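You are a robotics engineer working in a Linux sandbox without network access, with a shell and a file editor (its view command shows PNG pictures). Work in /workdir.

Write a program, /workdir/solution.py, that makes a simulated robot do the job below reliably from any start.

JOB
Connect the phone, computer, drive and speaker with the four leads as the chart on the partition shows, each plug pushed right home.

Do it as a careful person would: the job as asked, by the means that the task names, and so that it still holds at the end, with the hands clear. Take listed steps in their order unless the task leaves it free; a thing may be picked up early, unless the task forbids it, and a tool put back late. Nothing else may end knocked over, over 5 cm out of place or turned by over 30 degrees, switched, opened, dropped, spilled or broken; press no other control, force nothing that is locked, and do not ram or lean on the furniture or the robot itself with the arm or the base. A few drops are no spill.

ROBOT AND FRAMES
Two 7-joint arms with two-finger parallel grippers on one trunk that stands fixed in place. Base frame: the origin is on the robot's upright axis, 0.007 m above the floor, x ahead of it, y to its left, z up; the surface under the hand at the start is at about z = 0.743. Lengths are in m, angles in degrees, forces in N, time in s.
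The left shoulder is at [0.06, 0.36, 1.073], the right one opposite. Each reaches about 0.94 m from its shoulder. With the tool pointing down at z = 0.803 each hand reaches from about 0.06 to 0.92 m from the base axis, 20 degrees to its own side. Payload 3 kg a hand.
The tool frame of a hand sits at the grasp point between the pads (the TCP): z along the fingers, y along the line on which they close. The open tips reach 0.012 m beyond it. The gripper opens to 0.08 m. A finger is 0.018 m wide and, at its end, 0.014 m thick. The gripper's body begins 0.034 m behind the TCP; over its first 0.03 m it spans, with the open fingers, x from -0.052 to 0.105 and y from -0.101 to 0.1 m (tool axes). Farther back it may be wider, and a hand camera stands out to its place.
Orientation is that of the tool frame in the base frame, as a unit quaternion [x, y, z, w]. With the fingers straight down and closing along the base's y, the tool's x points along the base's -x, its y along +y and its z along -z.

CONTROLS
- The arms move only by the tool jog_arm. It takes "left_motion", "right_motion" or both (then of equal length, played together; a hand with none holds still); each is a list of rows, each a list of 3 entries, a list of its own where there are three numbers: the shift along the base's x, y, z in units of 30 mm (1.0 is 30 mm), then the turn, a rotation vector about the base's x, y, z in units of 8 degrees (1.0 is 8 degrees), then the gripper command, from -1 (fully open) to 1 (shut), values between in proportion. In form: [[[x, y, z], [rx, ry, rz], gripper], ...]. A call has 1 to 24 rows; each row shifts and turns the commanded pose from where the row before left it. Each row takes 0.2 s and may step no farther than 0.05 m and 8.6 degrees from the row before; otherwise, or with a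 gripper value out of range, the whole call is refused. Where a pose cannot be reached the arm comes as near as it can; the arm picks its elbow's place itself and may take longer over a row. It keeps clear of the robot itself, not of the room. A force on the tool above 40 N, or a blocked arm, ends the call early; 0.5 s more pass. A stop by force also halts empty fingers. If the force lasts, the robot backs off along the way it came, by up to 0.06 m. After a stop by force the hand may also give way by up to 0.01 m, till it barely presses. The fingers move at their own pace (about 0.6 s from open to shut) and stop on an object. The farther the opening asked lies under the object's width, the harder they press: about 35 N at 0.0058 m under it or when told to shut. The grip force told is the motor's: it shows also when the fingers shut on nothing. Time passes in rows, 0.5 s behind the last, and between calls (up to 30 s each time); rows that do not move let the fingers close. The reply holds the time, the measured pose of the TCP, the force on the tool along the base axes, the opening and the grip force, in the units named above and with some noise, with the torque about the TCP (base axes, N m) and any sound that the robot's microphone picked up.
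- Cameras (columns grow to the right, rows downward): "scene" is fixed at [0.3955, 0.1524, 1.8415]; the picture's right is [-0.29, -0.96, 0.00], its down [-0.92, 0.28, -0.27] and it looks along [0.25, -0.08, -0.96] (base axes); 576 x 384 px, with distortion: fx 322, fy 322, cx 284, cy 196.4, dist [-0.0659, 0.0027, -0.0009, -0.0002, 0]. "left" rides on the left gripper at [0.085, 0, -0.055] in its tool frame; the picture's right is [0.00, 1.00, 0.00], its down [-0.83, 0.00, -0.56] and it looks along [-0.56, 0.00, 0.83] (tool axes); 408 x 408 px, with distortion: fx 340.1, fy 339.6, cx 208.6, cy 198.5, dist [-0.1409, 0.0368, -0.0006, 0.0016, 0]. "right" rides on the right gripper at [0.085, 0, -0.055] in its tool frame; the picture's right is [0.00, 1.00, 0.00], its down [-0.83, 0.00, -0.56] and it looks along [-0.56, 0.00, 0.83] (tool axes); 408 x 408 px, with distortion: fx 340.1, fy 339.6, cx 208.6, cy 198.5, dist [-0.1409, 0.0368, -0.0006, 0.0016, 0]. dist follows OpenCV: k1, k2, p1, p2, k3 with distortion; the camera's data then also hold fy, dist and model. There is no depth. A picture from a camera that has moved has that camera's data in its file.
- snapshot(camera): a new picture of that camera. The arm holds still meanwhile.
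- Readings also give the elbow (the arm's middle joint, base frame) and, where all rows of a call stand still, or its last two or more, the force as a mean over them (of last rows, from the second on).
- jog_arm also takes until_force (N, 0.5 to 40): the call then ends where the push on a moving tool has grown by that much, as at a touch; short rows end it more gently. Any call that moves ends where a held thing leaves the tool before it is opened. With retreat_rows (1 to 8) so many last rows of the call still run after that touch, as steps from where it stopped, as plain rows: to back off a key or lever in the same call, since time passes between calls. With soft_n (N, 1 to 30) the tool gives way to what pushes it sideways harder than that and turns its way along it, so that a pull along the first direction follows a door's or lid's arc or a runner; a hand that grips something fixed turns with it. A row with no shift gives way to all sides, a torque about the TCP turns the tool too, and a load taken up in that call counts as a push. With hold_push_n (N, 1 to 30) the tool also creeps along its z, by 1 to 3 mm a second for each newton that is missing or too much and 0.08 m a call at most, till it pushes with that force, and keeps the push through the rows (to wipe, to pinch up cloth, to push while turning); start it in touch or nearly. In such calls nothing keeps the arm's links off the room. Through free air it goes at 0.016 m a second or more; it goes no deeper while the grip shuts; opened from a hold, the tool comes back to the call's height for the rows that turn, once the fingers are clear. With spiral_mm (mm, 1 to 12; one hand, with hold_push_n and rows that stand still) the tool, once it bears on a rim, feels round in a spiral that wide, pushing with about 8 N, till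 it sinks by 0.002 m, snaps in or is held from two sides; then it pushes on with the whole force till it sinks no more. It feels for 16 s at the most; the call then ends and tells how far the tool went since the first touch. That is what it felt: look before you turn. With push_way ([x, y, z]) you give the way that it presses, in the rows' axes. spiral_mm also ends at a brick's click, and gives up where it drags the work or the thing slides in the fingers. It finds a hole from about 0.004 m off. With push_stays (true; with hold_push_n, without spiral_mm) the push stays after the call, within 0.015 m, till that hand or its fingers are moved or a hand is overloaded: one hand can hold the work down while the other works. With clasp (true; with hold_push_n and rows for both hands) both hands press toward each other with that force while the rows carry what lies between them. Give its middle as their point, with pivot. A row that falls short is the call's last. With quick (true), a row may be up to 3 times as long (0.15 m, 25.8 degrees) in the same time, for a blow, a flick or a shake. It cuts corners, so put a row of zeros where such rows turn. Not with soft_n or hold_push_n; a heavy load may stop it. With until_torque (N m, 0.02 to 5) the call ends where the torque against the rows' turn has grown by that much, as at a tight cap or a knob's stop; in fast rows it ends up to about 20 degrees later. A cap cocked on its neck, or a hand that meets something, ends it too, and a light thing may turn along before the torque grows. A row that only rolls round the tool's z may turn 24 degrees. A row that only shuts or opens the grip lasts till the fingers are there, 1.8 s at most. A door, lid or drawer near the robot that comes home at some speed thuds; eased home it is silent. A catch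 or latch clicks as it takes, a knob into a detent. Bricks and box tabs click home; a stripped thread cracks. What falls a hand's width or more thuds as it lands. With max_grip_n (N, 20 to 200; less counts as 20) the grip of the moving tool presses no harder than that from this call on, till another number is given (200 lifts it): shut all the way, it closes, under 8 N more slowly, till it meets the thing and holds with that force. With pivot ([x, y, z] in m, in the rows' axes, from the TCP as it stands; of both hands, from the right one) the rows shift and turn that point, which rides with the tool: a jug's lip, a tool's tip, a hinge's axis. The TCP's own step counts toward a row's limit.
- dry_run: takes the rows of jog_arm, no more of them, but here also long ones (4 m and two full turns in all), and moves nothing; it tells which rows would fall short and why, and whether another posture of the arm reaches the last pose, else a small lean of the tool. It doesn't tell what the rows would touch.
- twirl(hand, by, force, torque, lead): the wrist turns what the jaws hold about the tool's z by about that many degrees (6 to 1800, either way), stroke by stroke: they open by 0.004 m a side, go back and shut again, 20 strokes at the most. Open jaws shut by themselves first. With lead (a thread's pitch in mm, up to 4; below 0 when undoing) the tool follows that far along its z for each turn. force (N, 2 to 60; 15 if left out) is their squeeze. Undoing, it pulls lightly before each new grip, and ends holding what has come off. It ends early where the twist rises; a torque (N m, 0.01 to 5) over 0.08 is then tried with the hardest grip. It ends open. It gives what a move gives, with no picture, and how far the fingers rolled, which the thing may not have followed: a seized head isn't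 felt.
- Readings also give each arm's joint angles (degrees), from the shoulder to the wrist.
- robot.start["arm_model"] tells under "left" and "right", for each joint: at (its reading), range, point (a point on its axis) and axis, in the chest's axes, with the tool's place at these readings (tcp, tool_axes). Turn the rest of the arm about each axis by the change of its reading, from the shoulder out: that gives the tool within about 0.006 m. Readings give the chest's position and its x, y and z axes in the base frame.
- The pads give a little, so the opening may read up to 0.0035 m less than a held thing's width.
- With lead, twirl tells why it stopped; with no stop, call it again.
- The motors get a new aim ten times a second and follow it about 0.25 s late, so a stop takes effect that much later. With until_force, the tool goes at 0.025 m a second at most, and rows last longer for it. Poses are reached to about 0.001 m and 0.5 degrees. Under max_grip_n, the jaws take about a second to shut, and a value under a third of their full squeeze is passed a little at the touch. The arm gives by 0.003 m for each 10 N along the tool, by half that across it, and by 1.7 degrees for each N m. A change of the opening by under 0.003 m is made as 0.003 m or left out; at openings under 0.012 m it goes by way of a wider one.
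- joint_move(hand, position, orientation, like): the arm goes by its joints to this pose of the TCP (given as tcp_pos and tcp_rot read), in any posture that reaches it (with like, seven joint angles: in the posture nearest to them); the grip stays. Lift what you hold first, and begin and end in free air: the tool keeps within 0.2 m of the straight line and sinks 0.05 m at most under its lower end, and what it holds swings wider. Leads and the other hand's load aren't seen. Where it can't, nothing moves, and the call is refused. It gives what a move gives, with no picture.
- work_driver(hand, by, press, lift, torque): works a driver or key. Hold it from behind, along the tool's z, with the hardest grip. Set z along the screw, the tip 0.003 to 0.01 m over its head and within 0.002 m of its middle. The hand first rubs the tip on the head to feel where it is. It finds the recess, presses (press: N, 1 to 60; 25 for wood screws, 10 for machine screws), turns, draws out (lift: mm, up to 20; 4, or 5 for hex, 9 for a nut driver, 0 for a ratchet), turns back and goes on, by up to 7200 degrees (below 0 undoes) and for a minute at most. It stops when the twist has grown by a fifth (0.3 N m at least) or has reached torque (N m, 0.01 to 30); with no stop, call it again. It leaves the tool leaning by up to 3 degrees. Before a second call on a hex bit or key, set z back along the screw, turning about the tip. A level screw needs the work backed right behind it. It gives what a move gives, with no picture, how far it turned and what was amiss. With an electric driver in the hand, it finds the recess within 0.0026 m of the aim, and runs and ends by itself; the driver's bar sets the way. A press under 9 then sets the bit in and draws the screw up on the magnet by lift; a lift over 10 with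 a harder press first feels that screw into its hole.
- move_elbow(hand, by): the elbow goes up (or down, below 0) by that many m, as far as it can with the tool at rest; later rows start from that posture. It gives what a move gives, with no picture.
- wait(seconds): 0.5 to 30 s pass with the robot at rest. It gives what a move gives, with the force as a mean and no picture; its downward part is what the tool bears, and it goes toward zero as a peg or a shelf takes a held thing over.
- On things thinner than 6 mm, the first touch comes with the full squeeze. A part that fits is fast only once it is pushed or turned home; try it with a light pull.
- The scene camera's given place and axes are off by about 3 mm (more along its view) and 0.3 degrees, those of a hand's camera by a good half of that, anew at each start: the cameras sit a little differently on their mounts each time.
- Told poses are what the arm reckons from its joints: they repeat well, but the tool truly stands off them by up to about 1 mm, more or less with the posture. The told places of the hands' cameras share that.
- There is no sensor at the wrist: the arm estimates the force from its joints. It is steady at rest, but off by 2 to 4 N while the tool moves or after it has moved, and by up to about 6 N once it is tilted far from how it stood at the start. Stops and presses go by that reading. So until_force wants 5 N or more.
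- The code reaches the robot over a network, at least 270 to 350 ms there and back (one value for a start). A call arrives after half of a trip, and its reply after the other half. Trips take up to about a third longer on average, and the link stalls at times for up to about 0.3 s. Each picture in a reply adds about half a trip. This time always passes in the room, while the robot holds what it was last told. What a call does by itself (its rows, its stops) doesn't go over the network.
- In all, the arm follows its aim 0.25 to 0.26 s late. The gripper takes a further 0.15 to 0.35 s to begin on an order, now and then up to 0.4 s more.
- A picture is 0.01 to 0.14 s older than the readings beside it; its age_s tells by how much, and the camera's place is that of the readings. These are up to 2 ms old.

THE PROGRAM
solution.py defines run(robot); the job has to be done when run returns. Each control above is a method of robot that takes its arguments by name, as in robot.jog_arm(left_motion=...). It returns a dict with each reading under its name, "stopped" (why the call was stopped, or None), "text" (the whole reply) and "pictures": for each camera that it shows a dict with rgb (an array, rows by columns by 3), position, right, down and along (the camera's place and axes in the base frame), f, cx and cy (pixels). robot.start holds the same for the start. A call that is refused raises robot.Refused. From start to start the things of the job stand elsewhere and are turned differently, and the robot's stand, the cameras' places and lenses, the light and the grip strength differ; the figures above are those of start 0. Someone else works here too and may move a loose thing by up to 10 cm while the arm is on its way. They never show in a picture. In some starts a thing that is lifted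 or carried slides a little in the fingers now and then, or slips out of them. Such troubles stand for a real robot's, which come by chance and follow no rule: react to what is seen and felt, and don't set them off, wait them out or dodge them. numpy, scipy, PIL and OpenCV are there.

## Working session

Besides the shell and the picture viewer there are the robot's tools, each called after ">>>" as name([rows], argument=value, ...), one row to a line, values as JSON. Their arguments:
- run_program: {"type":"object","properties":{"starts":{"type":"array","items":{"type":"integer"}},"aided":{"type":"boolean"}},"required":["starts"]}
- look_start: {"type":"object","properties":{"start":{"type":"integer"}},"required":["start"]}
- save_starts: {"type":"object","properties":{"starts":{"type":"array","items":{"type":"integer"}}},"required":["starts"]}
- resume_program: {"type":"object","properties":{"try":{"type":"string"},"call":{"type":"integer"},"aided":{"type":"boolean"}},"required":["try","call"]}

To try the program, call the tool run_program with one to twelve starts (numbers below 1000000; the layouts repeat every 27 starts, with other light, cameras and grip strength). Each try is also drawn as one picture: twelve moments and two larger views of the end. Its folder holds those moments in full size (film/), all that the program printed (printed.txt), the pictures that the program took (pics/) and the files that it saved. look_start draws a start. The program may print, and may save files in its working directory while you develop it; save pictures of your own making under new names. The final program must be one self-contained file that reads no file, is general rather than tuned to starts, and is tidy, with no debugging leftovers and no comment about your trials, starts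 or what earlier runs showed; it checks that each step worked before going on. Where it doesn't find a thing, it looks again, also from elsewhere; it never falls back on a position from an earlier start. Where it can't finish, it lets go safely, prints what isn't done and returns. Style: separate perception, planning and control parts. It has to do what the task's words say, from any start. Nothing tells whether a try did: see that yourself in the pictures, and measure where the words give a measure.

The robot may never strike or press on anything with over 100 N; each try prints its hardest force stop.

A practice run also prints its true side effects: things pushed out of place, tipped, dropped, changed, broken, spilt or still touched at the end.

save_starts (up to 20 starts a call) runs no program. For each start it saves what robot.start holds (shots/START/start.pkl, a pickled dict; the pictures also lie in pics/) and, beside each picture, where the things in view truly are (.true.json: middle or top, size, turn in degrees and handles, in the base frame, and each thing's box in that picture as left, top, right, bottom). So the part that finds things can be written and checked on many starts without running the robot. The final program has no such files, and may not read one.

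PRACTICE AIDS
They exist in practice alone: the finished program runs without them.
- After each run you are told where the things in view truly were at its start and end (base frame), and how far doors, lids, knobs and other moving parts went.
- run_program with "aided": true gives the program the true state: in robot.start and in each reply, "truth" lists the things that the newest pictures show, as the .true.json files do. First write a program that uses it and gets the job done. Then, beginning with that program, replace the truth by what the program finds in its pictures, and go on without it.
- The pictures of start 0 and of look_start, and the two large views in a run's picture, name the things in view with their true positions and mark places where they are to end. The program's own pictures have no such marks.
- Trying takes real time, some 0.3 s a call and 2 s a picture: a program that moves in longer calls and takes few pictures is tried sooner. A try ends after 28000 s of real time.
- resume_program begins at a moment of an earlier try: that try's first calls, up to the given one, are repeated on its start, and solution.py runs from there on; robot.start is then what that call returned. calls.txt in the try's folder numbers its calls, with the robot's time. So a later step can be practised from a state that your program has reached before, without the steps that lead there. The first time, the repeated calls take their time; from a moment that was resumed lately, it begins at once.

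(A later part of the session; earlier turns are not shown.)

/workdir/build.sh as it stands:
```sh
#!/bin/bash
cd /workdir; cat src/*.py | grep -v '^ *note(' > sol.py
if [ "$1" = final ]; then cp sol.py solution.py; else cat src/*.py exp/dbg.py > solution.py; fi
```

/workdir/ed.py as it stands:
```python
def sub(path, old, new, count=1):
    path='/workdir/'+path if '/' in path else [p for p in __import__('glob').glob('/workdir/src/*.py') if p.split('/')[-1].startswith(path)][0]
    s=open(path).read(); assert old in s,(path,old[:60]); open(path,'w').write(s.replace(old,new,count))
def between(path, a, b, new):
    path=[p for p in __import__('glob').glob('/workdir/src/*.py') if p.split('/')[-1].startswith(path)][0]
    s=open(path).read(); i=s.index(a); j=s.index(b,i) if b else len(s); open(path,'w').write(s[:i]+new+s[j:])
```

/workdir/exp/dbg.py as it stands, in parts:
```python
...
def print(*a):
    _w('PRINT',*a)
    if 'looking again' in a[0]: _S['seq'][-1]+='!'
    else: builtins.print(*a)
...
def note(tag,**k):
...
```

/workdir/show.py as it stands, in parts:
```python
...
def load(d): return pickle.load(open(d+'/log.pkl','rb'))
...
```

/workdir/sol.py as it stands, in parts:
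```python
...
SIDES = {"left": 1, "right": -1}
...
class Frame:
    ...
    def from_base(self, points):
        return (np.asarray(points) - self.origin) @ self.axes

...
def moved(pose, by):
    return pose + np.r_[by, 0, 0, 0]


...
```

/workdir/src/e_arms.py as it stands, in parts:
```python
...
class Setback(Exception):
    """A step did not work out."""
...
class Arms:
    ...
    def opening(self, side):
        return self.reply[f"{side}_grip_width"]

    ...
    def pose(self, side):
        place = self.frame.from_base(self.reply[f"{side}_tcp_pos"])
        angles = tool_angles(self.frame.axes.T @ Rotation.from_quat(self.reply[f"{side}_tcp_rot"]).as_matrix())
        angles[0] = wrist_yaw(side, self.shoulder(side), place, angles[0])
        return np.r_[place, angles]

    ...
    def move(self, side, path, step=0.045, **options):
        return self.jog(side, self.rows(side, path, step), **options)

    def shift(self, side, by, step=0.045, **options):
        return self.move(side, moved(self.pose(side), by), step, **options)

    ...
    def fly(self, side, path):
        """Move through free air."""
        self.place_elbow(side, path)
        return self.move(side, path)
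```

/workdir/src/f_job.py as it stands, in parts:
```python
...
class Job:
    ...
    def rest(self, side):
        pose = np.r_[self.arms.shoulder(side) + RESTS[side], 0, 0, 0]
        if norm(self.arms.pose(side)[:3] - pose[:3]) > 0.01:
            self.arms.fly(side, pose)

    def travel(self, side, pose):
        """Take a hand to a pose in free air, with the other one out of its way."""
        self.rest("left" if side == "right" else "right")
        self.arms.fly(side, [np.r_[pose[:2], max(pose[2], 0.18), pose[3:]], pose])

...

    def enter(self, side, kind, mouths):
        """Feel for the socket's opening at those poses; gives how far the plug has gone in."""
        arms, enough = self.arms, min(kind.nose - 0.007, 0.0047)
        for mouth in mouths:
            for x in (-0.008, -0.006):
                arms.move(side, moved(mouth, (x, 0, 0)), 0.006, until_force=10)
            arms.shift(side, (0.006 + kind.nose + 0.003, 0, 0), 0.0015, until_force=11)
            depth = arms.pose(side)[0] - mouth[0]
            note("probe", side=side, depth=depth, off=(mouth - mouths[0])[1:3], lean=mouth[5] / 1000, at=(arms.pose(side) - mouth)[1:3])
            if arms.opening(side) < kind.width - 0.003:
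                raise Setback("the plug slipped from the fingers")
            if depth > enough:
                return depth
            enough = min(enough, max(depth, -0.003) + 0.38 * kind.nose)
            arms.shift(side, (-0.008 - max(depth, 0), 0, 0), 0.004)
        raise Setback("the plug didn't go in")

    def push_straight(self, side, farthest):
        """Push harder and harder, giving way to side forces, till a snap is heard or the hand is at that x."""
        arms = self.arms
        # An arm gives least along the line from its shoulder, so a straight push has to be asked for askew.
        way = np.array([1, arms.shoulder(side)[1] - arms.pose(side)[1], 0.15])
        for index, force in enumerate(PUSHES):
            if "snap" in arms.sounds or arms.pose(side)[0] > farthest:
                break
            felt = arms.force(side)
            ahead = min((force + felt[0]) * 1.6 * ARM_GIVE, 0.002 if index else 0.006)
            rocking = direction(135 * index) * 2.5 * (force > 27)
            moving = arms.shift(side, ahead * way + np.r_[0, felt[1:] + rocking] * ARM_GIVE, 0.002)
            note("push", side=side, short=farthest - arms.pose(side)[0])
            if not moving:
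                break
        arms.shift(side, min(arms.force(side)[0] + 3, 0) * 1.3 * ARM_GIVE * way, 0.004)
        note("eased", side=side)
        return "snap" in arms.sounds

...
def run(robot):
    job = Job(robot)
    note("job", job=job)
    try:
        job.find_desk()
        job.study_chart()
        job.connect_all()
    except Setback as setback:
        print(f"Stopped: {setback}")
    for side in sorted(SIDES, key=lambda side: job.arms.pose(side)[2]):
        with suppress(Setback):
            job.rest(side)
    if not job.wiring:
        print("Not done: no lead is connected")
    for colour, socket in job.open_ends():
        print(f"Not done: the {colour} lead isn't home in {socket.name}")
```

```bash
cd /workdir && python3 - <<'EOF'
from ed import *
between('f',"    def enter(","    def push_straight(",'''    def probe(self, side, kind, mouth):
        """Push the held plug lightly toward its socket through that pose; gives how far past it the hand got."""
        arms = self.arms
        if arms.pose(side)[0] > mouth[0] - 0.008:
            arms.shift(side, (min(mouth[0] - arms.pose(side)[0], 0) - 0.008, 0, 0), 0.004)
        for x in (-0.008, -0.006):
            arms.move(side, moved(mouth, (x, 0, 0)), 0.006, until_force=10)
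        arms.shift(side, (0.006 + kind.nose + 0.003, 0, 0), 0.0015, until_force=11)
        note("probe", side=side, depth=arms.pose(side)[0] - mouth[0], mouth=mouth[1:3], lean=mouth[5] / 1000, at=(arms.pose(side) - mouth)[1:3])
        if arms.opening(side) < kind.width - 0.003:
            raise Setback("the plug slipped from the fingers")
        return arms.pose(side)[0] - mouth[0]

    def enter(self, side, kind, mouths):
        """Feel for the socket's opening at those poses; gives how far the plug has gone in."""
        depths, enough = [], min(kind.nose - 0.007, 0.0047)
        for mouth in mouths:
            depths.append(self.probe(side, kind, mouth))
            if depths[-1] > enough:
                return depths[-1]
            enough = min(enough, max(depths[-1], -0.003) + 0.38 * kind.nose)
        # A tight socket lets the plug in only a little farther than its rim does.
        depth = self.probe(side, kind, mouths[np.argmax(depths)])
        if depth < max(np.median(depths) + 0.2 * kind.nose, 0):
            raise Setback("the plug didn't go in")
        return depth

''')
sub('f','''    def travel(self, side, pose):''','''    def retire(self):
        """Take both hands back to where they started."""
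        arms = self.arms
        for side in sorted(SIDES, key=lambda side: arms.pose(side)[2]):
            with suppress(Setback):
                arms.fly(side, np.r_[arms.frame.from_base(arms.robot.start[f"{side}_tcp_pos"]), -arms.frame.yaw, 0, 0])

    def travel(self, side, pose):''')
sub('f','''    for side in sorted(SIDES, key=lambda side: job.arms.pose(side)[2]):
        with suppress(Setback):
            job.rest(side)
''','''    job.retire()
''')
EOF
./build.sh; python3 - <<'EOF'
import pickle,numpy as np
np.set_printoptions(suppress=True,precision=2,linewidth=200)
for i in range(27):
    S=pickle.load(open(f'shots/{i}/start.pkl','rb'))
    print(i,*(np.array(S[s+k]) for s in('left','right') for k in('_tcp_pos','_tcp_rot')),np.round(S['left_joint angles'][:3]),np.round(S['right_joint angles'][:3]))
EOF
grep -h "^  down" runs/03*_start*/log.txt runs/028_start*/log.txt | sed 's/.*J \[//; s/\].*//' | awk '{print $1}' | sort -n | sed -n '1,3p;$p;' | tr '\n' ' '; grep -h "^  down" runs/030_start*/log.txt runs/028_start*/log.txt | sed 's/.*J \[//; s/\].*//' | awk '{print $1}' | sort -n | tail -8 | tr '\n' ' '; cat exp/b3.py
```

```text
0 [0.41 0.32 1.08] [0. 1. 0. 0.] [ 0.61 -0.21  1.11] [ 0.  1.  0. -0.] [  4. -37.   3.] [11.  3.  5.]
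1 [0.5  0.26 1.06] [0. 1. 0. 0.] [ 0.66 -0.12  1.08] [ 0.  1.  0. -0.] [  6. -17.   6.] [17. 16.  6.]
2 [0.58 0.26 1.05] [ 0.  1.  0. -0.] [ 0.58 -0.21  1.07] [ 0.  1. -0.  0.] [ 8. -2.  3.] [12. -1.  4.]
3 [0.56 0.29 1.02] [0. 1. 0. 0.] [ 0.5  -0.11  1.09] [0. 1. 0. 0.] [ 5. -4.  3.] [23. -8.  6.]
4 [0.57 0.36 1.04] [0. 1. 0. 0.] [ 0.58 -0.22  1.11] [0. 1. 0. 0.] [ 0. -5.  0.] [10. -3.  5.]
5 [0.54 0.31 1.08] [-0.  1. -0. -0.] [ 0.62 -0.23  1.05] [0. 1. 0. 0.] [  1. -12.   5.] [8. 6. 5.]
6 [0.52 0.29 1.01] [0. 1. 0. 0.] [ 0.54 -0.23  1.06] [0. 1. 0. 0.] [  5. -11.   4.] [10. -8.  6.]
7 [0.61 0.32 1.1 ] [0. 1. 0. 0.] [ 0.48 -0.23  1.04] [0. 1. 0. 0.] [ 4. -1.  0.] [  9. -17.   8.]
8 [0.53 0.29 1.09] [0. 1. 0. 0.] [ 0.58 -0.27  1.11] [0. 1. 0. 0.] [  2. -13.   6.] [ 5. -4.  5.]
9 [0.59 0.25 1.03] [0. 1. 0. 0.] [ 0.64 -0.22  1.04] [0. 1. 0. 0.] [7. 2. 5.] [10. 11.  5.]
10 [0.6  0.21 1.05] [0. 1. 0. 0.] [ 0.53 -0.25  1.06] [0. 1. 0. 0.] [11.  3.  5.] [  7. -10.   5.]
11 [0.43 0.31 1.04] [-0.  1.  0.  0.] [ 0.55 -0.11  1.07] [0. 1. 0. 0.] [  4. -29.   3.] [23.  1.  4.]
12 [0.58 0.33 1.04] [0. 1. 0. 0.] [ 0.49 -0.23  1.1 ] [0. 1. 0. 0.] [ 3. -2.  0.] [  7. -19.   8.]
13 [0.5  0.26 1.02] [0. 1. 0. 0.] [ 0.56 -0.18  1.02] [0. 1. 0. 0.] [  6. -12.   7.] [16.  1.  4.]
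14 [0.5  0.36 1.06] [-0.  1.  0.  0.] [ 0.66 -0.12  1.04] [0. 1. 0. 0.] [  1. -18.  -1.] [17. 19.  5.]
15 [0.47 0.41 1.05] [0. 1. 0. 0.] [ 0.41 -0.05  1.06] [0. 1. 0. 0.] [ -6. -22.  -1.] [ 35. -14.   6.]
16 [0.44 0.29 1.03] [0. 1. 0. 0.] [ 0.55 -0.15  1.02] [0. 1. 0. 0.] [  5. -26.   5.] [18.  1.  4.]
17 [0.61 0.25 1.06] [0. 1. 0. 0.] [ 0.63 -0.24  1.06] [0. 1. 0. 0.] [6. 3. 5.] [7. 6. 5.]
18 [0.48 0.26 1.05] [0. 1. 0. 0.] [ 0.64 -0.16  1.05] [0. 1. 0. 0.] [  6. -19.   8.] [14. 12.  5.]
19 [0.48 0.35 1.1 ] [-0.  1.  0.  0.] [ 0.61 -0.15  1.11] [0. 1. 0. 0.] [  1. -24.   0.] [16.  6.  5.]
20 [0.41 0.32 1.07] [-0.  1.  0.  0.] [ 0.54 -0.13  1.02] [0. 1. 0. 0.] [  4. -35.   3.] [21.  0.  4.]
21 [0.47 0.23 1.07] [0. 1. 0. 0.] [ 0.61 -0.14  1.02] [-0.  1.  0.  0.] [  8. -20.   8.] [17. 10.  5.]
22 [0.54 0.37 1.06] [0. 1. 0. 0.] [ 0.5  -0.14  1.06] [0. 1. 0. 0.] [ -1. -11.   1.] [21. -9.  6.]
23 [0.59 0.27 1.06] [0. 1. 0. 0.] [ 0.51 -0.22  1.12] [-0.  1.  0.  0.] [ 7. -2.  2.] [  8. -15.   8.]
24 [0.57 0.34 1.07] [0. 1. 0. 0.] [ 0.48 -0.06  1.04] [ 0.  1.  0. -0.] [-1. -6.  4.] [31. -3.  4.]
25 [0.56 0.4  1.04] [0. 1. 0. 0.] [ 0.6  -0.03  1.05] [0. 1. 0. 0.] [-3. -5. -1.] [27. 15.  5.]
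26 [0.56 0.31 1.1 ] [0. 1. 0. 0.] [ 0.62 -0.19  1.03] [0. 1. 0. 0.] [  2. -10.   4.] [13.  9.  5.]
-8. -6. -5. 148. 55. 56. 57. 57. 57. 60. 61. 148. global MOST_STEPS; MOST_STEPS=5
J.home={p.socket for l in J.survey(0).values() for p in l.plugs if p.socket}
try: J.connect_all()
except Setback as e: print('Stopped',e)
```

```bash
cd /workdir && sed -i 's/MOST_STEPS=5/MOST_STEPS=2/' exp/b3.py && echo "J.retire()" >> exp/b3.py && python3 mkres.py 030_start297 exp/b3.py
```

```text
(no output)
```

>>> resume_program(try="030_start297", call=32, aided=true)

```text
start 297: the program ran to its end; ended at 188 s after 45 calls; force stops 0; side effects: none; picture: runs/041_start297/film.png
truly, at the start (base frame, m): yellow lead middle [0.59, 0.187, 0.748]; yellow plug middle [0.522, 0.367, 0.749], turned 19.0 degrees; yellow plug middle [0.648, 0.004, 0.749], turned -167.0 degrees; green lead middle [0.513, 0.022, 0.746]; green plug middle [0.524, 0.213, 0.748], turned -6.0 degrees; green plug middle [0.466, -0.163, 0.748], turned 159.0 degrees; blue lead middle [0.606, 0.128, 0.748]; blue plug middle [0.64, 0.31, 0.749], turned 19.0 degrees; blue plug middle [0.572, -0.059, 0.749], turned 178.0 degrees; red lead middle [0.614, 0.032, 0.746]; red plug middle [0.622, 0.222, 0.748], turned 0.0 degrees; red plug middle [0.608, -0.158, 0.748], turned -179.0 degrees; ink cartridge middle [0.587, -0.222, 0.774], turned -87.0 degrees; ink cartridge middle [0.586, -0.256, 0.774], turned 93.0 degrees; ink cartridge middle [0.591, -0.29, 0.774], turned -87.0 degrees; ink cartridge middle [0.589, -0.323, 0.774], turned 93.0 degrees
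truly, at the end (base frame, m): yellow lead middle [0.482, 0.157, 0.747]; yellow plug middle [0.462, 0.343, 0.749], turned -5.0 degrees; yellow plug middle [0.589, 0.022, 0.751], turned -100.0 degrees; green lead middle [0.512, 0.022, 0.746]; green plug middle [0.525, 0.214, 0.748], turned -6.0 degrees; green plug middle [0.467, -0.164, 0.748], turned 159.0 degrees; blue lead middle [0.47, 0.306, 0.749]; blue plug middle [0.605, 0.439, 0.749], turned -36.0 degrees; blue plug middle [0.364, 0.149, 0.749], turned 154.0 degrees; red lead middle [0.613, 0.032, 0.746]; red plug middle [0.622, 0.222, 0.748], turned 0.0 degrees; red plug middle [0.608, -0.158, 0.748], turned -179.0 degrees; ink cartridge middle [0.587, -0.222, 0.774], turned -87.0 degrees; ink cartridge middle [0.586, -0.256, 0.774], turned 93.0 degrees; ink cartridge middle [0.591, -0.29, 0.774], turned -87.0 degrees; cartridge holder middle [0.588, -0.273, 0.752], turned -87.0 degrees
> y~ b~ real 113 cpu 15 elbow 0.40
```

>>> resume_program(try="030_start297", call=28, aided=true)

```text
start 297: the program ran to its end; ended at 232 s after 75 calls; force stops 0; side effects: none; picture: runs/042_start297/film.png
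truly, at the start (base frame, m): yellow lead middle [0.59, 0.187, 0.748]; yellow plug middle [0.522, 0.367, 0.749], turned 19.0 degrees; yellow plug middle [0.648, 0.004, 0.749], turned -167.0 degrees; green lead middle [0.513, 0.022, 0.746]; green plug middle [0.524, 0.213, 0.748], turned -6.0 degrees; green plug middle [0.466, -0.163, 0.748], turned 159.0 degrees; blue lead middle [0.606, 0.128, 0.748]; blue plug middle [0.64, 0.31, 0.749], turned 19.0 degrees; blue plug middle [0.572, -0.059, 0.749], turned 178.0 degrees; red lead middle [0.614, 0.032, 0.746]; red plug middle [0.622, 0.222, 0.748], turned 0.0 degrees; red plug middle [0.608, -0.158, 0.748], turned -179.0 degrees; ink cartridge middle [0.587, -0.222, 0.774], turned -87.0 degrees; ink cartridge middle [0.586, -0.256, 0.774], turned 93.0 degrees; ink cartridge middle [0.591, -0.29, 0.774], turned -87.0 degrees; ink cartridge middle [0.589, -0.323, 0.774], turned 93.0 degrees
truly, at the end (base frame, m): yellow lead middle [0.569, 0.209, 0.746]; yellow plug middle [0.509, 0.392, 0.749], turned 20.0 degrees; green lead middle [0.557, -0.034, 0.752]; green plug middle [0.518, 0.146, 0.748], turned -8.0 degrees; green plug middle [0.684, -0.146, 0.77], turned -88.0 degrees; blue lead middle [0.477, 0.329, 0.748]; blue plug middle [0.643, 0.385, 0.75], turned -60.0 degrees; blue plug middle [0.408, 0.19, 0.75], turned -171.0 degrees; red lead middle [0.608, 0.047, 0.752]; red plug middle [0.677, -0.059, 0.771], turned -86.0 degrees
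> R G real 153 cpu 19 elbow 0.40
```

```bash
cd /workdir && cut -c1-220 runs/041_start297/log.txt | grep -v "push\|risen"; echo; cut -c1-220 runs/042_start297/log.txt| grep -v "push\|risen"
```

```text
  tuck  {'was': '[ 135.8   21.6 -132.7  125.    16.4   85.6   -1.7]', 'ask': '[  7.2 -14.    1.6 125.6   3.6  82.9  10.7]', 'now': '[7.8, -14.0, 1.0, 125.5, 3.7, 83.0, 10.9]', 'gain': 'left'}
#0 t=92 [3, 4] right yellow6 -> [-228.   96.   12.  118.    0.    0.] grasp [-107.  166.   12.  118.    0.    0.] risk 0.00 cost 15.13
  STOP 6 stopped in row 8 (right hand): the force on the tool changed by as much as was asked; the commanded pose now lies on the row's line, as far along as the tool got
  down [-0.1  0.2 -0. ] True J [ 29.  64.  25.  71. -29.  51. -62.] elbow -0.17
#1 t=142 [7, 8] left blue13 -> [-134.  383.   12.  -23.    0.    0.] grasp [-94. 314.  12.  12.   0.   0.] risk 0.00 cost 13.51
  down [-0.3  0.3 -0. ] True J [  6.  31.  -1. 131.   2.  18.  18.] elbow 0.34

  tuck  {'was': '[ 135.    22.3 -120.6  164.5   19.3   24.2   52.4]', 'ask': '[-10.5 -13.8  16.4 164.6 -17.   23.9  77.6]', 'now': '[-10.4, -13.8, 16.3, 164.8, -17.5, 23.7, 78.2]', 'gain': 'left'}
#0 t=89 [3, 4] left red15 -> drive USB grasp [ -91. -164.   17.  -91.    7.   10.] risk 0.24 cost 14.31
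  located [5, 6] [ -88.3 -167.2    5.   -92.3    0.    -0. ] ERR [-0.1  1.2  0.7] -0.3 tilt 90
  down [ 0.5 -0.  -0.1] False J [ 28.  58.  18.  82. -22.  31. -36.] elbow 0.20
  socket  {'off': [0.0, 1.0, 0.1], 'match': 699.1}
  hold [7] [  0.7 -11.5 -10. ] seen [  4.4   0.5 -13.8  -7.2 -10.4] 0.85 w 0.0163 ERR [-0.7 -0.   0.5] -0.7 tilt 90
  STOP 11 stopped in row 11 (left hand): the force on the tool changed by as much as was asked; the commanded pose now lies on the row's line, as far along as the tool got
  probe  {'depth': 4.3, 'mouth': [-73.1, 38.1], 'lean': 10.1, 'at': [-0.6, 0.5]} [-0.6  0.5  0.5]  True
  eased 0.0 [-7.6 -1.6 -2.5] snap 
#1 t=161 [9, 10] left green15 -> speaker IN grasp [-228. -156.   15. -114.    4.   10.] risk 0.34 cost 13.16
  located [11, 12] [-229.3 -163.5    5.  -114.2    0.    -0. ] ERR [-0.3  0.4  0.7] -0.2 tilt 90
  down [-0.7  0.3 -0.1] True J [ 38.  45.  12. 106.  -3.  22. -62.] elbow 0.18
  socket  {'off': [0.0, -0.0, -0.2], 'match': 909.4}
  hold [13] [  5.3 -11.1 -10.2] seen [  9.2   0.6 -13.5  11.5  -5.8] 0.80 w 0.009 ERR [-0.6 -0.   0.9] -0.1 tilt 90
  probe  {'depth': 8.7, 'mouth': [-158.9, 37.0], 'lean': 10.2, 'at': [-0.3, -0.2]} [-1.2  0.8  2.2]  True
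  eased 0.0 [-6.  -4.1 -3.1] snap 
  tuck  {'was': '[ 53.7  55.6 -21.4  62.6  12.9  57.4  38.5]', 'ask': '[39.8 53.6  1.4 62.7 -9.1 57.1 47.8]', 'now': '[40.0, 53.6, 1.1, 62.7, -8.9, 57.0, 47.7]', 'gain': 'left'}
  tuck  {'was': '[ -3.  -43.4 -17.9 139.  -11.9  82.9 -17.9]', 'ask': '[-28.  -40.8   0.3 139.3   0.6  81.4 -31. ]', 'now': '[-28.5, -40.9, 0.7, 139.4, 0.8, 81.4, -31.3]', 'gain': 'right'}
```

```bash
cd /workdir && python3 -c "
import cv2,numpy as np
cv2.imwrite('tmp/m.png',np.vstack([cv2.resize(cv2.imread(f'runs/{r}_start297/film.png')[600:],None,fx=.7,fy=.7,interpolation=cv2.INTER_AREA) for r in('041','042')]))"
```

```text
(no output)
```

View /workdir/tmp/m.png

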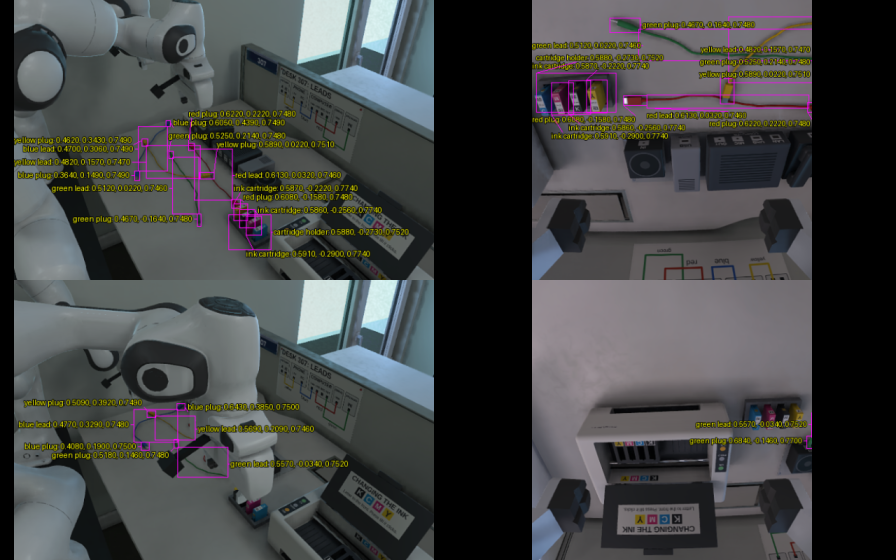

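```bash
cd /workdir && echo "J.retire()" >> exp/b2.py && python3 mkres.py 030_start297 exp/b2.py
```

```text
(no output)
```

>>> resume_program(try="030_start297", call=245, aided=true)

```text
start 297: the program ran to its end; ended at 3710 s after 1318 calls; force stops 2, the hardest at 57 N; side effects: none; picture: runs/043_start297/film.png
truly, at the start (base frame, m): yellow lead middle [0.59, 0.187, 0.748]; yellow plug middle [0.522, 0.367, 0.749], turned 19.0 degrees; yellow plug middle [0.648, 0.004, 0.749], turned -167.0 degrees; green lead middle [0.513, 0.022, 0.746]; green plug middle [0.524, 0.213, 0.748], turned -6.0 degrees; green plug middle [0.466, -0.163, 0.748], turned 159.0 degrees; blue lead middle [0.606, 0.128, 0.748]; blue plug middle [0.64, 0.31, 0.749], turned 19.0 degrees; blue plug middle [0.572, -0.059, 0.749], turned 178.0 degrees; red lead middle [0.614, 0.032, 0.746]; red plug middle [0.622, 0.222, 0.748], turned 0.0 degrees; red plug middle [0.608, -0.158, 0.748], turned -179.0 degrees; ink cartridge middle [0.587, -0.222, 0.774], turned -87.0 degrees; ink cartridge middle [0.586, -0.256, 0.774], turned 93.0 degrees; ink cartridge middle [0.591, -0.29, 0.774], turned -87.0 degrees; ink cartridge middle [0.589, -0.323, 0.774], turned 93.0 degrees
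truly, at the end (base frame, m): yellow lead middle [0.561, 0.319, 0.76]; yellow plug middle [0.658, 0.367, 0.77], turned 91.0 degrees; yellow plug middle [0.663, 0.289, 0.77], turned 93.0 degrees; green lead middle [0.582, -0.069, 0.758]; green plug middle [0.676, 0.013, 0.77], turned -87.0 degrees; green plug middle [0.685, -0.146, 0.77], turned -87.0 degrees; blue lead middle [0.565, 0.166, 0.76]; blue plug middle [0.665, 0.219, 0.77], turned 93.0 degrees; blue plug middle [0.669, 0.132, 0.77], turned 94.0 degrees; red lead middle [0.589, -0.005, 0.763]; red plug middle [0.67, 0.091, 0.77], turned -87.0 degrees; red plug middle [0.678, -0.06, 0.77], turned -83.0 degrees; ink cartridge middle [0.587, -0.222, 0.774], turned -87.0 degrees; ink cartridge middle [0.586, -0.256, 0.774], turned 93.0 degrees; ink cartridge middle [0.591, -0.29, 0.774], turned -87.0 degrees; cartridge holder middle [0.588, -0.273, 0.752], turned -87.0 degrees
0 open
> R! R! R! Y! r~ R! R! Y Y r~ R! B! r~ b R! R! R! R! r~ R! R! R! r~ R! R! r~ R! R! R! R! r~ r~ R G B! B B! b~ b~ B! b~ B! b B! B! B! b~ B! b B! B! B! b~ B real 2723 cpu 323 elbow 0.43
```

```bash
cd /workdir && cut -c1-150 runs/043_start297/log.txt | grep -v "push\|risen\|tuck\|socket\|down\|inspect"
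```

```text
#0 t=596 [3, 4] right red15 -> computer USB grasp [-128.  191.   13.   78.    0.   10.] risk 0.04 cost 6.29
  located [5, 6] [-125.1  200.9    5.    77.2    0.    -0. ] ERR [ 6.  -0.3 -3.3] -154.8 tilt 90
  STOP 6 stopped in row 8 (right hand): the force on the tool changed by as much as was asked; the commanded pose now lies on the row's line, as far a
PRINT red lead: the plug lay on its side; looking again
  at [-149.7  206.1   23.1   76.9    0.1   10. ] [0.9 0.7 1.9] 0.0097 None [23.5, 61.3, 33.0, 82.4, -36.9, 38.5, -12.2]
#1 t=654 [8, 9] right red15 -> computer USB grasp [-125.  197.   13.   84.    0.   10.] risk 0.86 cost 7.15
  located [10, 11] [-123.   208.5    5.    81.7    0.    -0. ] ERR [ 7.6 -0.3 -3.3] -157.3 tilt 90
PRINT red lead: the plug lay on its side; looking again
  at [-147.8  211.3   23.4   82.1    0.    10. ] [1.  0.1 0.8] 0.0092 None [22.2, 63.5, 36.0, 80.1, -39.1, 40.8, -17.0]
#2 t=712 [13, 14] right red15 -> computer USB grasp [-122.  201.   13.   87.    0.   10.] risk 1.68 cost 7.95
  located [15, 16] [-121.5  213.1    5.    87.8    0.    -0. ] ERR [ 7.2 -0.4 -3.3] -155.3 tilt 90
PRINT red lead: the plug lay on its side; looking again
  at [-146.8  213.8   23.1   88.    -0.1   10.2] [ 1.5 -0.2  1.8] 0.0095 None [20.5, 65.5, 39.1, 78.6, -41.6, 42.7, -22.5]
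#3 t=772 [18, 19] left yellow15 -> network B grasp [-110.  342.   13.   54.    0.   10.] risk 0.00 cost 8.44
  located [20, 21] [-107.1  345.7    6.    54.8    0.    -0. ] ERR [ 0.8  0.9 -0.3] 157.7 tilt 90
PRINT yellow lead: the plug lay on its side; looking again
  at [-126.7  358.8   25.3   54.8   -0.1   10. ] [ 1.4 -1.2  5.5] 0.0121 None [22.4, 27.2, -19.5, 141.5, -0.7, 7.9, 63.7]
#4 t=842 [23, 24] right red13 -> [-120.  110.   12.   13.    0.    0.] grasp [-120.  150.   12.   88.    0.    0.] risk 0.00 cost 8.19
#5 t=889 [27, 28] left red15 -> computer USB grasp [-70. 181.  15.  52.  -4.  10.] risk 0.04 cost 6.20
  located [29, 30] [-62.8 189.8   5.   49.9   0.   -0. ] ERR [ 7.2  0.5 -3.3] -133.2 tilt 90
PRINT red lead: the plug lay on its side; looking again
  at [-44.7 173.8  23.3  49.9  -0.2   9.9] [-1.2 -0.5  2. ] 0.01 None [25.4, 37.5, -7.5, 116.1, -11.8, 23.9, 83.1]
#6 t=949 [32, 33] left red15 -> computer USB grasp [-78. 187.  15.  58.  -4.  10.] risk 0.90 cost 7.03
  located [34, 35] [-69.7 199.9   5.   59.7   0.   -0. ] ERR [ 7.6 -0.  -3.3] -142.3 tilt 90
PRINT red lead: the plug lay on its side; looking again
  at [-94.5 208.2  23.3  60.1   0.3  10.1] [ 1.4 -0.4  2.1] 0.01 None [33.6, 32.6, -15.9, 127.6, -4.5, 19.8, 87.4]
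#7 t=1010 [37, 38] left yellow15 -> network B grasp [-128.  353.   13.   56.    0.   10.] risk 0.00 cost 8.16
  located [39, 40] [-125.8  356.7    6.    56.6    0.    -0. ] ERR [-0.2  0.6  0.7] -179.4 tilt 90
  hold [41] [  2.3  -7.6 -10.1] seen [  3.1   0.8  -7.8  -0.4 -13. ] 0.94 w 0.0134 ERR [ 0.2 -0.4  0.9] 179.0 tilt 90
  probe  {'depth': 10.0, 'mouth': [354.0, 34.1], 'lean': 10.1, 'at': [0.2, -0.0]} [2.1 0.3 1.3]  True
  eased 0.0 [-2.8  0.2 -0.1] snap 
#8 t=1071 [43, 44] left yellow15 -> phone LAN grasp [-229.   94.   13. -125.    0.   10.] risk 0.00 cost 7.38
  located [45, 46] [-230.6   90.3    6.  -124.1    0.    -0. ] ERR [-0.5  0.8  0.7] 178.9 tilt 91
  hold [47] [  1.   -7.4 -10. ] seen [  1.9   0.6  -7.8   0.9 -11. ] 0.95 w 0.0134 ERR [-0.1 -0.2  0.8] -179.1 tilt 90
  probe  {'depth': 8.6, 'mouth': [275.8, 34.2], 'lean': 10.0, 'at': [0.6, -0.3]} [ 1.4  1.7 -0.6]  True
  eased 0.0 [-1.2 -3.3 -2.9] snap 
#9 t=1144 [49, 50] right red11 -> [-111.   28.   12.   49.    0.    0.] grasp [-111.  108.   12.   84.    0.    0.] risk 0.00 cost 5.98
#10 t=1189 [53, 54] right red15 -> computer USB grasp [-92. 209.  18.  85. -10.  10.] risk 0.65 cost 4.93
  located [55, 56] [-87.6 219.6   5.   84.1   0.   -0. ] ERR [ 6.5 -1.5 -3.3] -129.9 tilt 90
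  STOP 10 stopped in row 7 (right hand): the force on the tool passed its limit at 57 N (the readings are from after the stop); the commanded pose is 
PRINT red lead: the hand met something or lost its hold; looking again
  at [-87.3 219.2  32.5  84.5  -3.2   9.8] [0.4 0.8 1.4] 0.0264 stopped in row 7 (right hand): the force on the tool passed its limit at 57 N (the rea
#11 t=1232 [58, 59] left blue0 -> phone PC grasp [-88. 411.  13.  14.   0.  10.] risk 0.00 cost 6.68
  located [60, 61] [-83.6 411.    6.   12.3   0.   -0. ] ERR [ 0.6  0.6 -0.3] -89.7 tilt 90
PRINT blue lead: the plug lay on its side; looking again
  at [-79.2 387.   25.6  12.5  -0.2  10.3] [0.4 0.6 3.7] 0.0121 None [1.8, 29.8, -4.6, 135.2, 1.9, 5.1, 11.6]
#12 t=1288 [63, 64] left red13 -> [ -99.   76.   14. -153.    0.  -12.] grasp [ -98.  156.   15. -118.    4.  -12.] risk 0.25 cost 6.99
#13 t=1338 [67, 68] left blue15 -> [-274. -128.   12.  -80.    0.    0.] grasp [-274.  162.   12.  -80.    0.    0.] risk 0.00 cost 5.34
  located [69, 70] [-272.   159.6    6.   -79.6    0.    -0. ] ERR [ 0.3  1.1 -0.3] 13.4 tilt 90
#14 t=1394 [72, 73] left red15 -> computer USB grasp [-52. 174.  17.  47.  -7.  10.] risk 0.13 cost 4.21
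  located [74, 75] [-43.8 181.5   5.   46.6   0.   -0. ] ERR [ 7.2  0.5 -3.3] -60.4 tilt 90
PRINT red lead: the plug lay on its side; looking again
  at [-62.7 198.1  23.2  46.7   0.1   9.8] [ 0.4 -0.  -1.7] 0.0099 None [34.6, 36.1, -17.1, 122.1, 2.0, 20.0, 68.7]
#15 t=1456 [77, 78] left red15 -> computer USB grasp [-52. 185.  17.  56.  -7.  10.] risk 1.00 cost 5.09
  located [79, 80] [-48.2 189.6   5.   55.9   0.   -0. ] ERR [ 2.5  1.  -3.3] -57.1 tilt 90
PRINT red lead: the plug lay on its side; looking again
  at [-70.5 203.7  23.3  56.    0.2   9.9] [ 0.2 -0.6  0.7] 0.0092 None [29.1, 34.5, -12.4, 122.8, -7.3, 21.6, 84.6]
#16 t=1513 [82, 83] left red15 -> computer USB grasp [-52. 186.  15.  61.  -4.  10.] risk 1.97 cost 6.06
  located [84, 85] [-47.3 195.6   5.   60.4   0.   -0. ] ERR [ 2.4  1.1 -3.3] -50.6 tilt 90
PRINT red lead: the plug lay on its side; looking again
  at [-70.2 201.5  30.   59.5  -0.1  10.1] [ 1.8 -5.9  5.4] 0.0105 None [40.1, 35.5, -21.9, 122.9, 6.4, 22.6, 78.7]
#17 t=1573 [87, 88] left red15 -> computer USB grasp [-63. 193.  15.  62.  -4.  10.] risk 1.96 cost 6.06
  located [89, 90] [-55.2 206.6   5.   62.7   0.   -0. ] ERR [ 7.7  0.5 -3.3] -102.3 tilt 90
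PRINT red lead: there is no room for the hand; looking again
  at [-62.6 196.   65.6  62.5  -4.   10.1] [-0.8  0.   2.5] 0.0287 None [28.6, 29.0, -11.9, 124.4, -10.3, 22.3, 93.6]
#18 t=1608 [92, 93] left red13 -> [-89.  71.  14. -30.   0.  12.] grasp [-88. 148.  14.  45.   0.  12.] risk 0.15 cost 6.54
#19 t=1652 [96, 97] left red15 -> computer USB grasp [-29. 128.  15.  17.  -4.  10.] risk 0.35 cost 4.39
  located [98, 99] [-12.5 133.6   5.   19.7   0.   -0. ] ERR [ 9.7  0.  -3.3] -88.3 tilt 91
PRINT red lead: there is no room for the hand; looking again
  at [-26.2 129.8  65.4  17.8  -4.   10.2] [-0.1  0.1  0.7] 0.0287 None [16.2, 34.5, 3.5, 115.0, -15.6, 20.8, 54.2]
#20 t=1682 [101, 102] left red15 -> computer USB grasp [-29. 128.  15.  17.  -4.  10.] risk 1.13 cost 5.17
  located [103, 104] [-13.  133.4   5.   19.4   0.   -0. ] ERR [ 9.1  0.1 -3.3] -88.6 tilt 91
PRINT red lead: there is no room for the hand; looking again
  at [-25.9 130.   65.4  18.1  -4.    9.9] [-0.2 -0.8  2. ] 0.0286 None [18.2, 34.5, 1.7, 114.9, -12.4, 21.1, 52.2]
#21 t=1713 [106, 107] left red15 -> computer USB grasp [-28. 128.  15.  17.  -4.  10.] risk 1.95 cost 5.99
  located [108, 109] [-12.5 133.3   5.   16.    0.   -0. ] ERR [ 9.5  0.4 -3.3] -92.0 tilt 91
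PRINT red lead: the plug lay on its side; looking again
  at [-18.9 132.1  15.1  15.6  -3.9  10.1] [-0.5 -0.2  1.5] 0.0094 None [20.6, 41.8, -1.2, 111.6, -8.9, 16.5, 47.2]
#22 t=1757 [111, 112] left red13 -> [-116.  117.   12.   21.    0.    0.] grasp [-76. 117.  12.  21.   0.   0.] risk 0.00 cost 5.99
#23 t=1802 [115, 116] left red15 -> computer USB grasp [-68. 147.  15.  34.  -4.  10.] risk 0.04 cost 4.11
  located [117, 118] [-58.7 152.3   5.   31.9   0.   -0. ] ERR [ 7.  -0.1 -3.3] -56.1 tilt 90
PRINT red lead: the plug lay on its side; looking again
  at [-53.  143.3  30.2  31.8   0.3   9.8] [-0.7  0.   1.1] 0.0104 stopped in row 23 (left hand): the force on the tool changed by as much as was aske
#24 t=1856 [120, 121] left red15 -> computer USB grasp [-61. 149.  15.  35.  -4.  10.] risk 0.84 cost 4.91
  located [122, 123] [-51.7 155.5   5.   33.3   0.   -0. ] ERR [ 7.2  0.3 -3.3] -47.7 tilt 90
PRINT red lead: the plug lay on its side; looking again
  at [-57.9 163.   30.1  33.1  -0.4   9.9] [-0.3  0.1  2.6] 0.0105 stopped in row 24 (left hand): the force on the tool changed by as much as was aske
#25 t=1911 [125, 126] left red13 -> [-125.  100.   12.   54.    0.    0.] grasp [-105.  135.   12.   54.    0.    0.] risk 0.00 cost 6.35
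#26 t=1960 [129, 130] left red15 -> computer USB grasp [-100.  159.   13.   48.    0.   10.] risk 0.00 cost 4.09
  located [131, 132] [-93.5 167.8   5.   48.3   0.   -0. ] ERR [ 6.4  0.9 -3.3] -55.7 tilt 90
PRINT red lead: the plug lay on its side; looking again
  at [-87.3 160.6  30.2  48.4   0.1   9.8] [-0.1 -1.6  1.7] 0.0104 stopped in row 20 (left hand): the force on the tool changed by as much as was aske
#27 t=2015 [134, 135] left red15 -> computer USB grasp [-95. 163.  13.  51.   0.  10.] risk 0.80 cost 4.89
  located [136, 137] [-91.9 168.7   5.   51.9   0.   -0. ] ERR [ 2.5  0.6 -3.3] -65.1 tilt 90
PRINT red lead: the plug lay on its side; looking again
  at [-111.2  182.8   22.8   51.7   -0.1    9.7] [-2.3  0.6  0.3] 0.0105 None [42.1, 32.8, -20.2, 129.6, 3.8, 17.4, 76.3]
#28 t=2076 [139, 140] right red15 -> computer USB grasp [-105.  205.   17.   81.   -7.   10.] risk 1.03 cost 5.15
  located [141, 142] [-102.   211.6    5.    81.6    0.    -0. ] ERR [ 2.8 -0.6 -3.3] -131.5 tilt 90
PRINT red lead: the plug lay on its side; looking again
  at [-126.3  215.9   23.1   81.2   -0.2    9.8] [0.9 2.2 2.3] 0.0092 None [28.7, 63.2, 27.6, 74.6, -27.9, 40.8, -23.3]
#29 t=2133 [144, 145] right red15 -> computer USB grasp [-98. 204.  17.  81.  -7.  10.] risk 1.93 cost 6.05
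  located [146, 147] [-94.3 214.6   5.   82.6   0.   -0. ] ERR [ 7.2 -0.8 -3.3] -116.4 tilt 90
PRINT red lead: the plug lay on its side; looking again
  at [-116.7  217.8   29.9   82.5   -0.3   10.3] [2.9 1.6 9. ] 0.0111 None [27.5, 64.5, 29.7, 72.1, -29.5, 42.6, -24.8]
#30 t=2191 [149, 150] right red8 -> [-112.  -35.   12.   27.    0.    0.] grasp [-112.   45.   12.  102.    0.    0.] risk 0.00 cost 5.72
#31 t=2238 [153, 154] left red12 -> [-119.   57.   12.   37.    0.    0.] grasp [-84.  77.  12.  37.   0.   0.] risk 0.07 cost 6.55
#32 t=2282 [157, 158] left red15 -> computer USB grasp [-64. 106.  15.  33.  -4.  10.] risk 0.04 cost 4.09
  located [159, 160] [-59.  109.    5.   33.1   0.   -0. ] ERR [ 1.1  0.1 -1.3] -0.9 tilt 90
  hold [161] [  1.9 -10.5  -9.8] seen [  4.1   1.1 -12.5   0.4 -10.5] 0.90 w 0.0162 ERR [ 1.   0.1 -0.1] 0.1 tilt 90
  probe  {'depth': 4.9, 'mouth': [77.6, 37.0], 'lean': 9.8, 'at': [0.4, -0.1]} [ 1.2 -1.   0.4]  True
  eased 0.0 [-3.8 -1.2 -2.5] snap 
#33 t=2340 [163, 164] right green15 -> computer OUT grasp [-165.  135.   13.   80.    0.   10.] risk 0.00 cost 3.15
  located [165, 166] [-162.7  138.7    5.    79.8    0.    -0. ] ERR [ 0.4 -1.3  0.7] -0.3 tilt 90
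  hold [167] [ 1.7 -8.7 -9.9] seen [  1.   -1.1  -6.8  -7.3 -13.1] 0.79 w 0.0092 ERR [0.2 0.4 0.4] 0.2 tilt 90
  probe  {'depth': 8.9, 'mouth': [1.2, 35.3], 'lean': 9.9, 'at': [-0.5, -0.4]} [1.8 1.6 3.6]  True
  eased 0.0 [-4.3  1.9 -3.3] snap 
#34 t=2406 [169, 170] left blue15 -> phone PC grasp [-214.  233.   13.   73.    0.   10.] risk 0.06 cost 2.20
  located [171, 172] [-212.6  238.3    6.    73.9    0.    -0. ] ERR [ 1.5  0.9 -1.3] -90.1 tilt 95
PRINT blue lead: the plug lay on its side; looking again
  at [-189.3  230.1   25.5   74.    -0.    10. ] [-1.6  1.9  4.8] 0.0121 None [47.4, 25.3, -25.5, 144.7, 3.1, 14.1, 97.8]
#35 t=2478 [174, 175] left blue0 -> computer LAN grasp [-268. -139.   13. -105.    0.   10.] risk 0.00 cost 2.88
  located [176, 177] [-267.8 -142.1    6.  -104.7    0.    -0. ] ERR [-0.2  1.3 -0.3] -178.7 tilt 91
  hold [178] [  1.8  -7.8 -10. ] seen [ 3.3  0.8 -8.1  0.5 -7.7] 0.96 w 0.0134 ERR [ 0.5  0.2 -0.3] -179.1 tilt 91
  probe  {'depth': 9.1, 'mouth': [119.8, 34.4], 'lean': 10.0, 'at': [0.6, -0.6]} [-0.9 -0.6  0.6]  True
  eased 0.0 [-4.4 -1.1 -1.8] snap 
#36 t=2552 [180, 181] left blue15 -> phone PC grasp [-191.  310.   13.   42.    0.   10.] risk 0.80 cost 1.93
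  located [182, 183] [-183.8  315.7    6.    43.     0.    -0. ] ERR [ 1.3  0.1 -1.3] 179.0 tilt 97
  hold [184] [ 5.6 -9.3 -9.9] seen [ 6.   0.9 -7.   3.8  8.1] 0.90 w 0.0133 ERR [ 2.5 -0.  -1.6] 179.9 tilt 98
  probe  {'depth': 2.9, 'mouth': [205.6, 35.2], 'lean': 9.9, 'at': [0.6, -0.2]} [-2.  -1.3 -0.5]  True
  probe  {'depth': -8.7, 'mouth': [205.6, 29.1], 'lean': 2.0, 'at': [-0.4, -0.0]} [-2.   0.8 -0.1]  True
  probe  {'depth': -8.3, 'mouth': [205.6, 30.9], 'lean': 2.0, 'at': [-0.2, -1.5]} [-1.8  1.   1.4]  True
  probe  {'depth': -7.8, 'mouth': [205.6, 27.3], 'lean': 2.0, 'at': [-0.5, -0.4]} [-4.1  0.1  1. ]  True
  probe  {'depth': -8.4, 'mouth': [207.4, 29.1], 'lean': 2.0, 'at': [-0.2, -0.3]} [-6.1  2.1  0.8]  True
  probe  {'depth': -8.0, 'mouth': [203.8, 29.1], 'lean': 2.0, 'at': [3.5, 0.7]} [-5.6  2.2  4. ]  True
  probe  {'depth': -7.5, 'mouth': [205.6, 32.7], 'lean': 2.0, 'at': [0.5, -2.7]} [-5.7  0.8  1.2]  True
  probe  {'depth': -8.9, 'mouth': [205.6, 25.5], 'lean': 2.0, 'at': [-0.2, 1.0]} [-5.2 -0.8  1.7]  True
  probe  {'depth': -7.5, 'mouth': [205.6, 34.5], 'lean': 2.0, 'at': [0.1, -1.5]} [-4.6  0.9  0.4]  True
  probe  {'depth': -9.0, 'mouth': [205.6, 23.7], 'lean': 2.0, 'at': [-0.7, 2.7]} [-4.  -1.   1.2]  True
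  probe  {'depth': 2.6, 'mouth': [205.6, 37.0], 'lean': 9.9, 'at': [0.1, -0.3]} [-1.  -0.   0.5]  True
  eased 0.0 [-6.5  1.5 -0.6] 
  eased 0.0 [ 0.2 -0.4  0.7] 
PRINT blue lead: the plug didn't go home; looking again
  at [-26.7 205.5  31.8   0.3   0.2  10.1] [-1.5  0.4  0.8] 0.0 None [14.9, 36.0, -1.6, 119.3, -8.1, 15.2, 24.6]
#37 t=2701 [186, 187] left blue11 -> [-169.  201.   12.   87.    0.    0.] grasp [-134.  221.   12.   12.    0.    0.] risk 0.00 cost 2.36
#38 t=2754 [190, 191] left blue13 -> [-222.  182.   12.   57.    0.    0.] grasp [-182.  252.   12.   57.    0.    0.] risk 0.00 cost 2.34
#39 t=2806 [194, 195] left blue15 -> phone PC grasp [-199.  238.   13.   59.    0.   10.] risk 0.80 cost 1.93
  located [196, 197] [-197.4  242.1    6.    60.5    0.    -0. ] ERR [ 0.8  0.7 -0.3] -90.5 tilt 90
PRINT blue lead: the plug lay on its side; looking again
  at [-176.2  229.8   25.5   60.5    0.    10. ] [-2.8  1.9  4.6] 0.0121 None [32.8, 24.3, -15.5, 143.4, -17.2, 12.4, 99.0]
#40 t=2866 [199, 200] left blue13 -> [-261.  170.   12.   60.    0.    0.] grasp [-226.  190.   12.   60.    0.    0.] risk 0.00 cost 2.47
#41 t=2911 [203, 204] left blue15 -> phone PC grasp [-257.  228.   15.   84.    4.   10.] risk 0.17 cost 1.35
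  located [205, 206] [-257.2  233.4    6.    84.1    0.    -0. ] ERR [ 1.4  0.2 -0.3] -90.0 tilt 91
PRINT blue lead: the plug lay on its side; looking again
  at [-282.2  234.4   25.5   84.2   -0.2   10.3] [1.9 0.9 5.2] 0.0121 None [69.6, 21.5, -36.7, 158.1, 21.7, 10.3, 100.0]
#42 t=2979 [208, 209] left blue15 -> [-219.  272.   12.  -46.    0.    0.] grasp [-282.  235.   12.  -81.    0.    0.] risk 0.00 cost 2.51
  located [210, 211] [-280.5  234.     6.    98.8    0.    -0. ] ERR [-2.4 -0.7 -0.3] -90.2 tilt 91
#43 t=3030 [213, 214] left blue15 -> phone PC grasp [-232.  287.   13.   80.    0.   10.] risk 0.07 cost 1.23
  located [215, 216] [-231.9  290.7    6.    80.3    0.    -0. ] ERR [ 0.8  0.8 -0.3] -89.7 tilt 90
PRINT blue lead: the plug lay on its side; looking again
  at [-208.1  285.4   25.2   80.1    0.3    9.5] [-3.2  0.3  4. ] 0.0121 None [43.5, 22.7, -27.1, 150.7, 4.6, 11.1, 96.7]
#44 t=3093 [218, 219] left blue15 -> phone PC grasp [-229.  286.   13.   77.    0.   10.] risk 0.85 cost 2.01
  located [220, 221] [-228.2  290.1    6.    77.     0.    -0. ] ERR [ 0.5  0.1 -0.3] -90.0 tilt 91
PRINT blue lead: the plug lay on its side; looking again
  at [-252.2  295.4   25.3   77.     0.1   10.1] [ 0.2 -1.   2.5] 0.0121 None [46.7, 19.4, -30.5, 158.9, -3.6, 5.6, 101.0]
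#45 t=3156 [223, 224] left blue15 -> phone PC grasp [-252.  293.   13.   93.    0.   10.] risk 0.15 cost 1.33
  located [225, 226] [-252.   297.1    6.    92.5    0.    -0. ] ERR [ 0.3  0.5 -0.3] -90.5 tilt 91
PRINT blue lead: the plug lay on its side; looking again
  at [-226.7  298.7   25.4   92.6   -0.1   10.1] [-2.7 -0.9  2.6] 0.0121 None [54.7, 23.9, -35.3, 152.8, 20.8, 12.7, 96.3]
#46 t=3221 [228, 229] left blue11 -> [-202.  122.   12. -116.    0.    0.] grasp [-242.  191.   12.  -81.    0.    0.] risk 0.00 cost 2.51
#47 t=3268 [232, 233] left blue15 -> phone PC grasp [-250.  242.   13.   84.    0.   10.] risk 0.93 cost 2.10
  located [234, 235] [-248.9  246.2    6.    83.7    0.    -0. ] ERR [ 0.6  0.5 -0.3] -147.3 tilt 90
PRINT blue lead: the plug lay on its side; looking again
  at [-273.7  248.7   25.3   83.8    0.    10. ] [ 0.8 -0.   3.1] 0.0121 None [63.1, 20.6, -34.4, 158.3, 16.0, 9.3, 100.8]
#48 t=3337 [237, 238] left blue15 -> [-227.  317.   12. -118.    0.    0.] grasp [-273.  249.   12.  -83.    0.    0.] risk 0.00 cost 2.36
  located [239, 240] [-271.3  248.5    6.    96.8    0.    -0. ] ERR [-2.5 -1.3 -0.3] -90.3 tilt 91
#49 t=3385 [242, 243] left blue15 -> phone PC grasp [-228.  320.   13.   80.    0.   10.] risk 0.04 cost 1.21
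  located [244, 245] [-226.8  324.7    6.    79.8    0.    -0. ] ERR [ 2.1  0.6 -2.3] 179.8 tilt 90
PRINT blue lead: the plug lay on its side; looking again
  at [-202.9  320.8   25.7   80.    -0.5   10.3] [-2.3 -0.5  0.6] 0.0117 None [36.6, 22.1, -26.5, 151.8, -4.0, 8.6, 98.7]
#50 t=3450 [247, 248] left blue15 -> phone PC grasp [-228.  320.   13.   80.    0.   10.] risk 0.84 cost 2.01
  located [249, 250] [-227.5  323.3    6.    80.9    0.    -0. ] ERR [ 0.6  1.1 -0.3] -157.1 tilt 90
PRINT blue lead: the plug lay on its side; looking again
  at [-252.9  325.7   25.3   80.9   -0.1    9.6] [-0.4  0.4  3.3] 0.0117 None [42.5, 19.1, -30.4, 160.1, -0.4, 4.4, 97.7]
#51 t=3513 [252, 253] left blue15 -> phone PC grasp [-250.  324.   13.   96.    0.   10.] risk 0.14 cost 1.33
  located [254, 255] [-250.4  328.3    6.    96.3    0.    -0. ] ERR [ 1.6  0.4 -1.3] 179.3 tilt 90
PRINT blue lead: the plug lay on its side; looking again
  at [-225.1  328.3   25.5   96.1   -0.    10.3] [-1.8 -0.1  0.3] 0.0117 None [49.9, 23.4, -35.0, 153.5, 18.6, 12.2, 97.4]
#52 t=3579 [257, 258] left blue12 -> [-107.  319.   12.  -44.    0.    0.] grasp [-228.  249.   12.  -79.    0.    0.] risk 0.00 cost 2.68
#53 t=3631 [261, 262] left blue15 -> phone PC grasp [-154.  387.   15.   77.   -4.   10.] risk 0.32 cost 1.48
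  located [263, 264] [-153.5  387.3    6.    77.7    0.    -0. ] ERR [ 0.3  1.5 -0.3] 179.7 tilt 90
  hold [265] [ -1.3  -8.9 -10.1] seen [-0.1  0.7 -9.   2.6 -6.2] 0.94 w 0.0134 ERR [ 0.5 -0.3  0.2] 179.1 tilt 90
  probe  {'depth': 8.8, 'mouth': [206.3, 36.0], 'lean': 10.1, 'at': [0.2, -0.2]} [-1.5 -2.6  0.8]  True
  eased 0.0 [-4.2 -1.2 -4.1] snap 
PRINT 0 open
```

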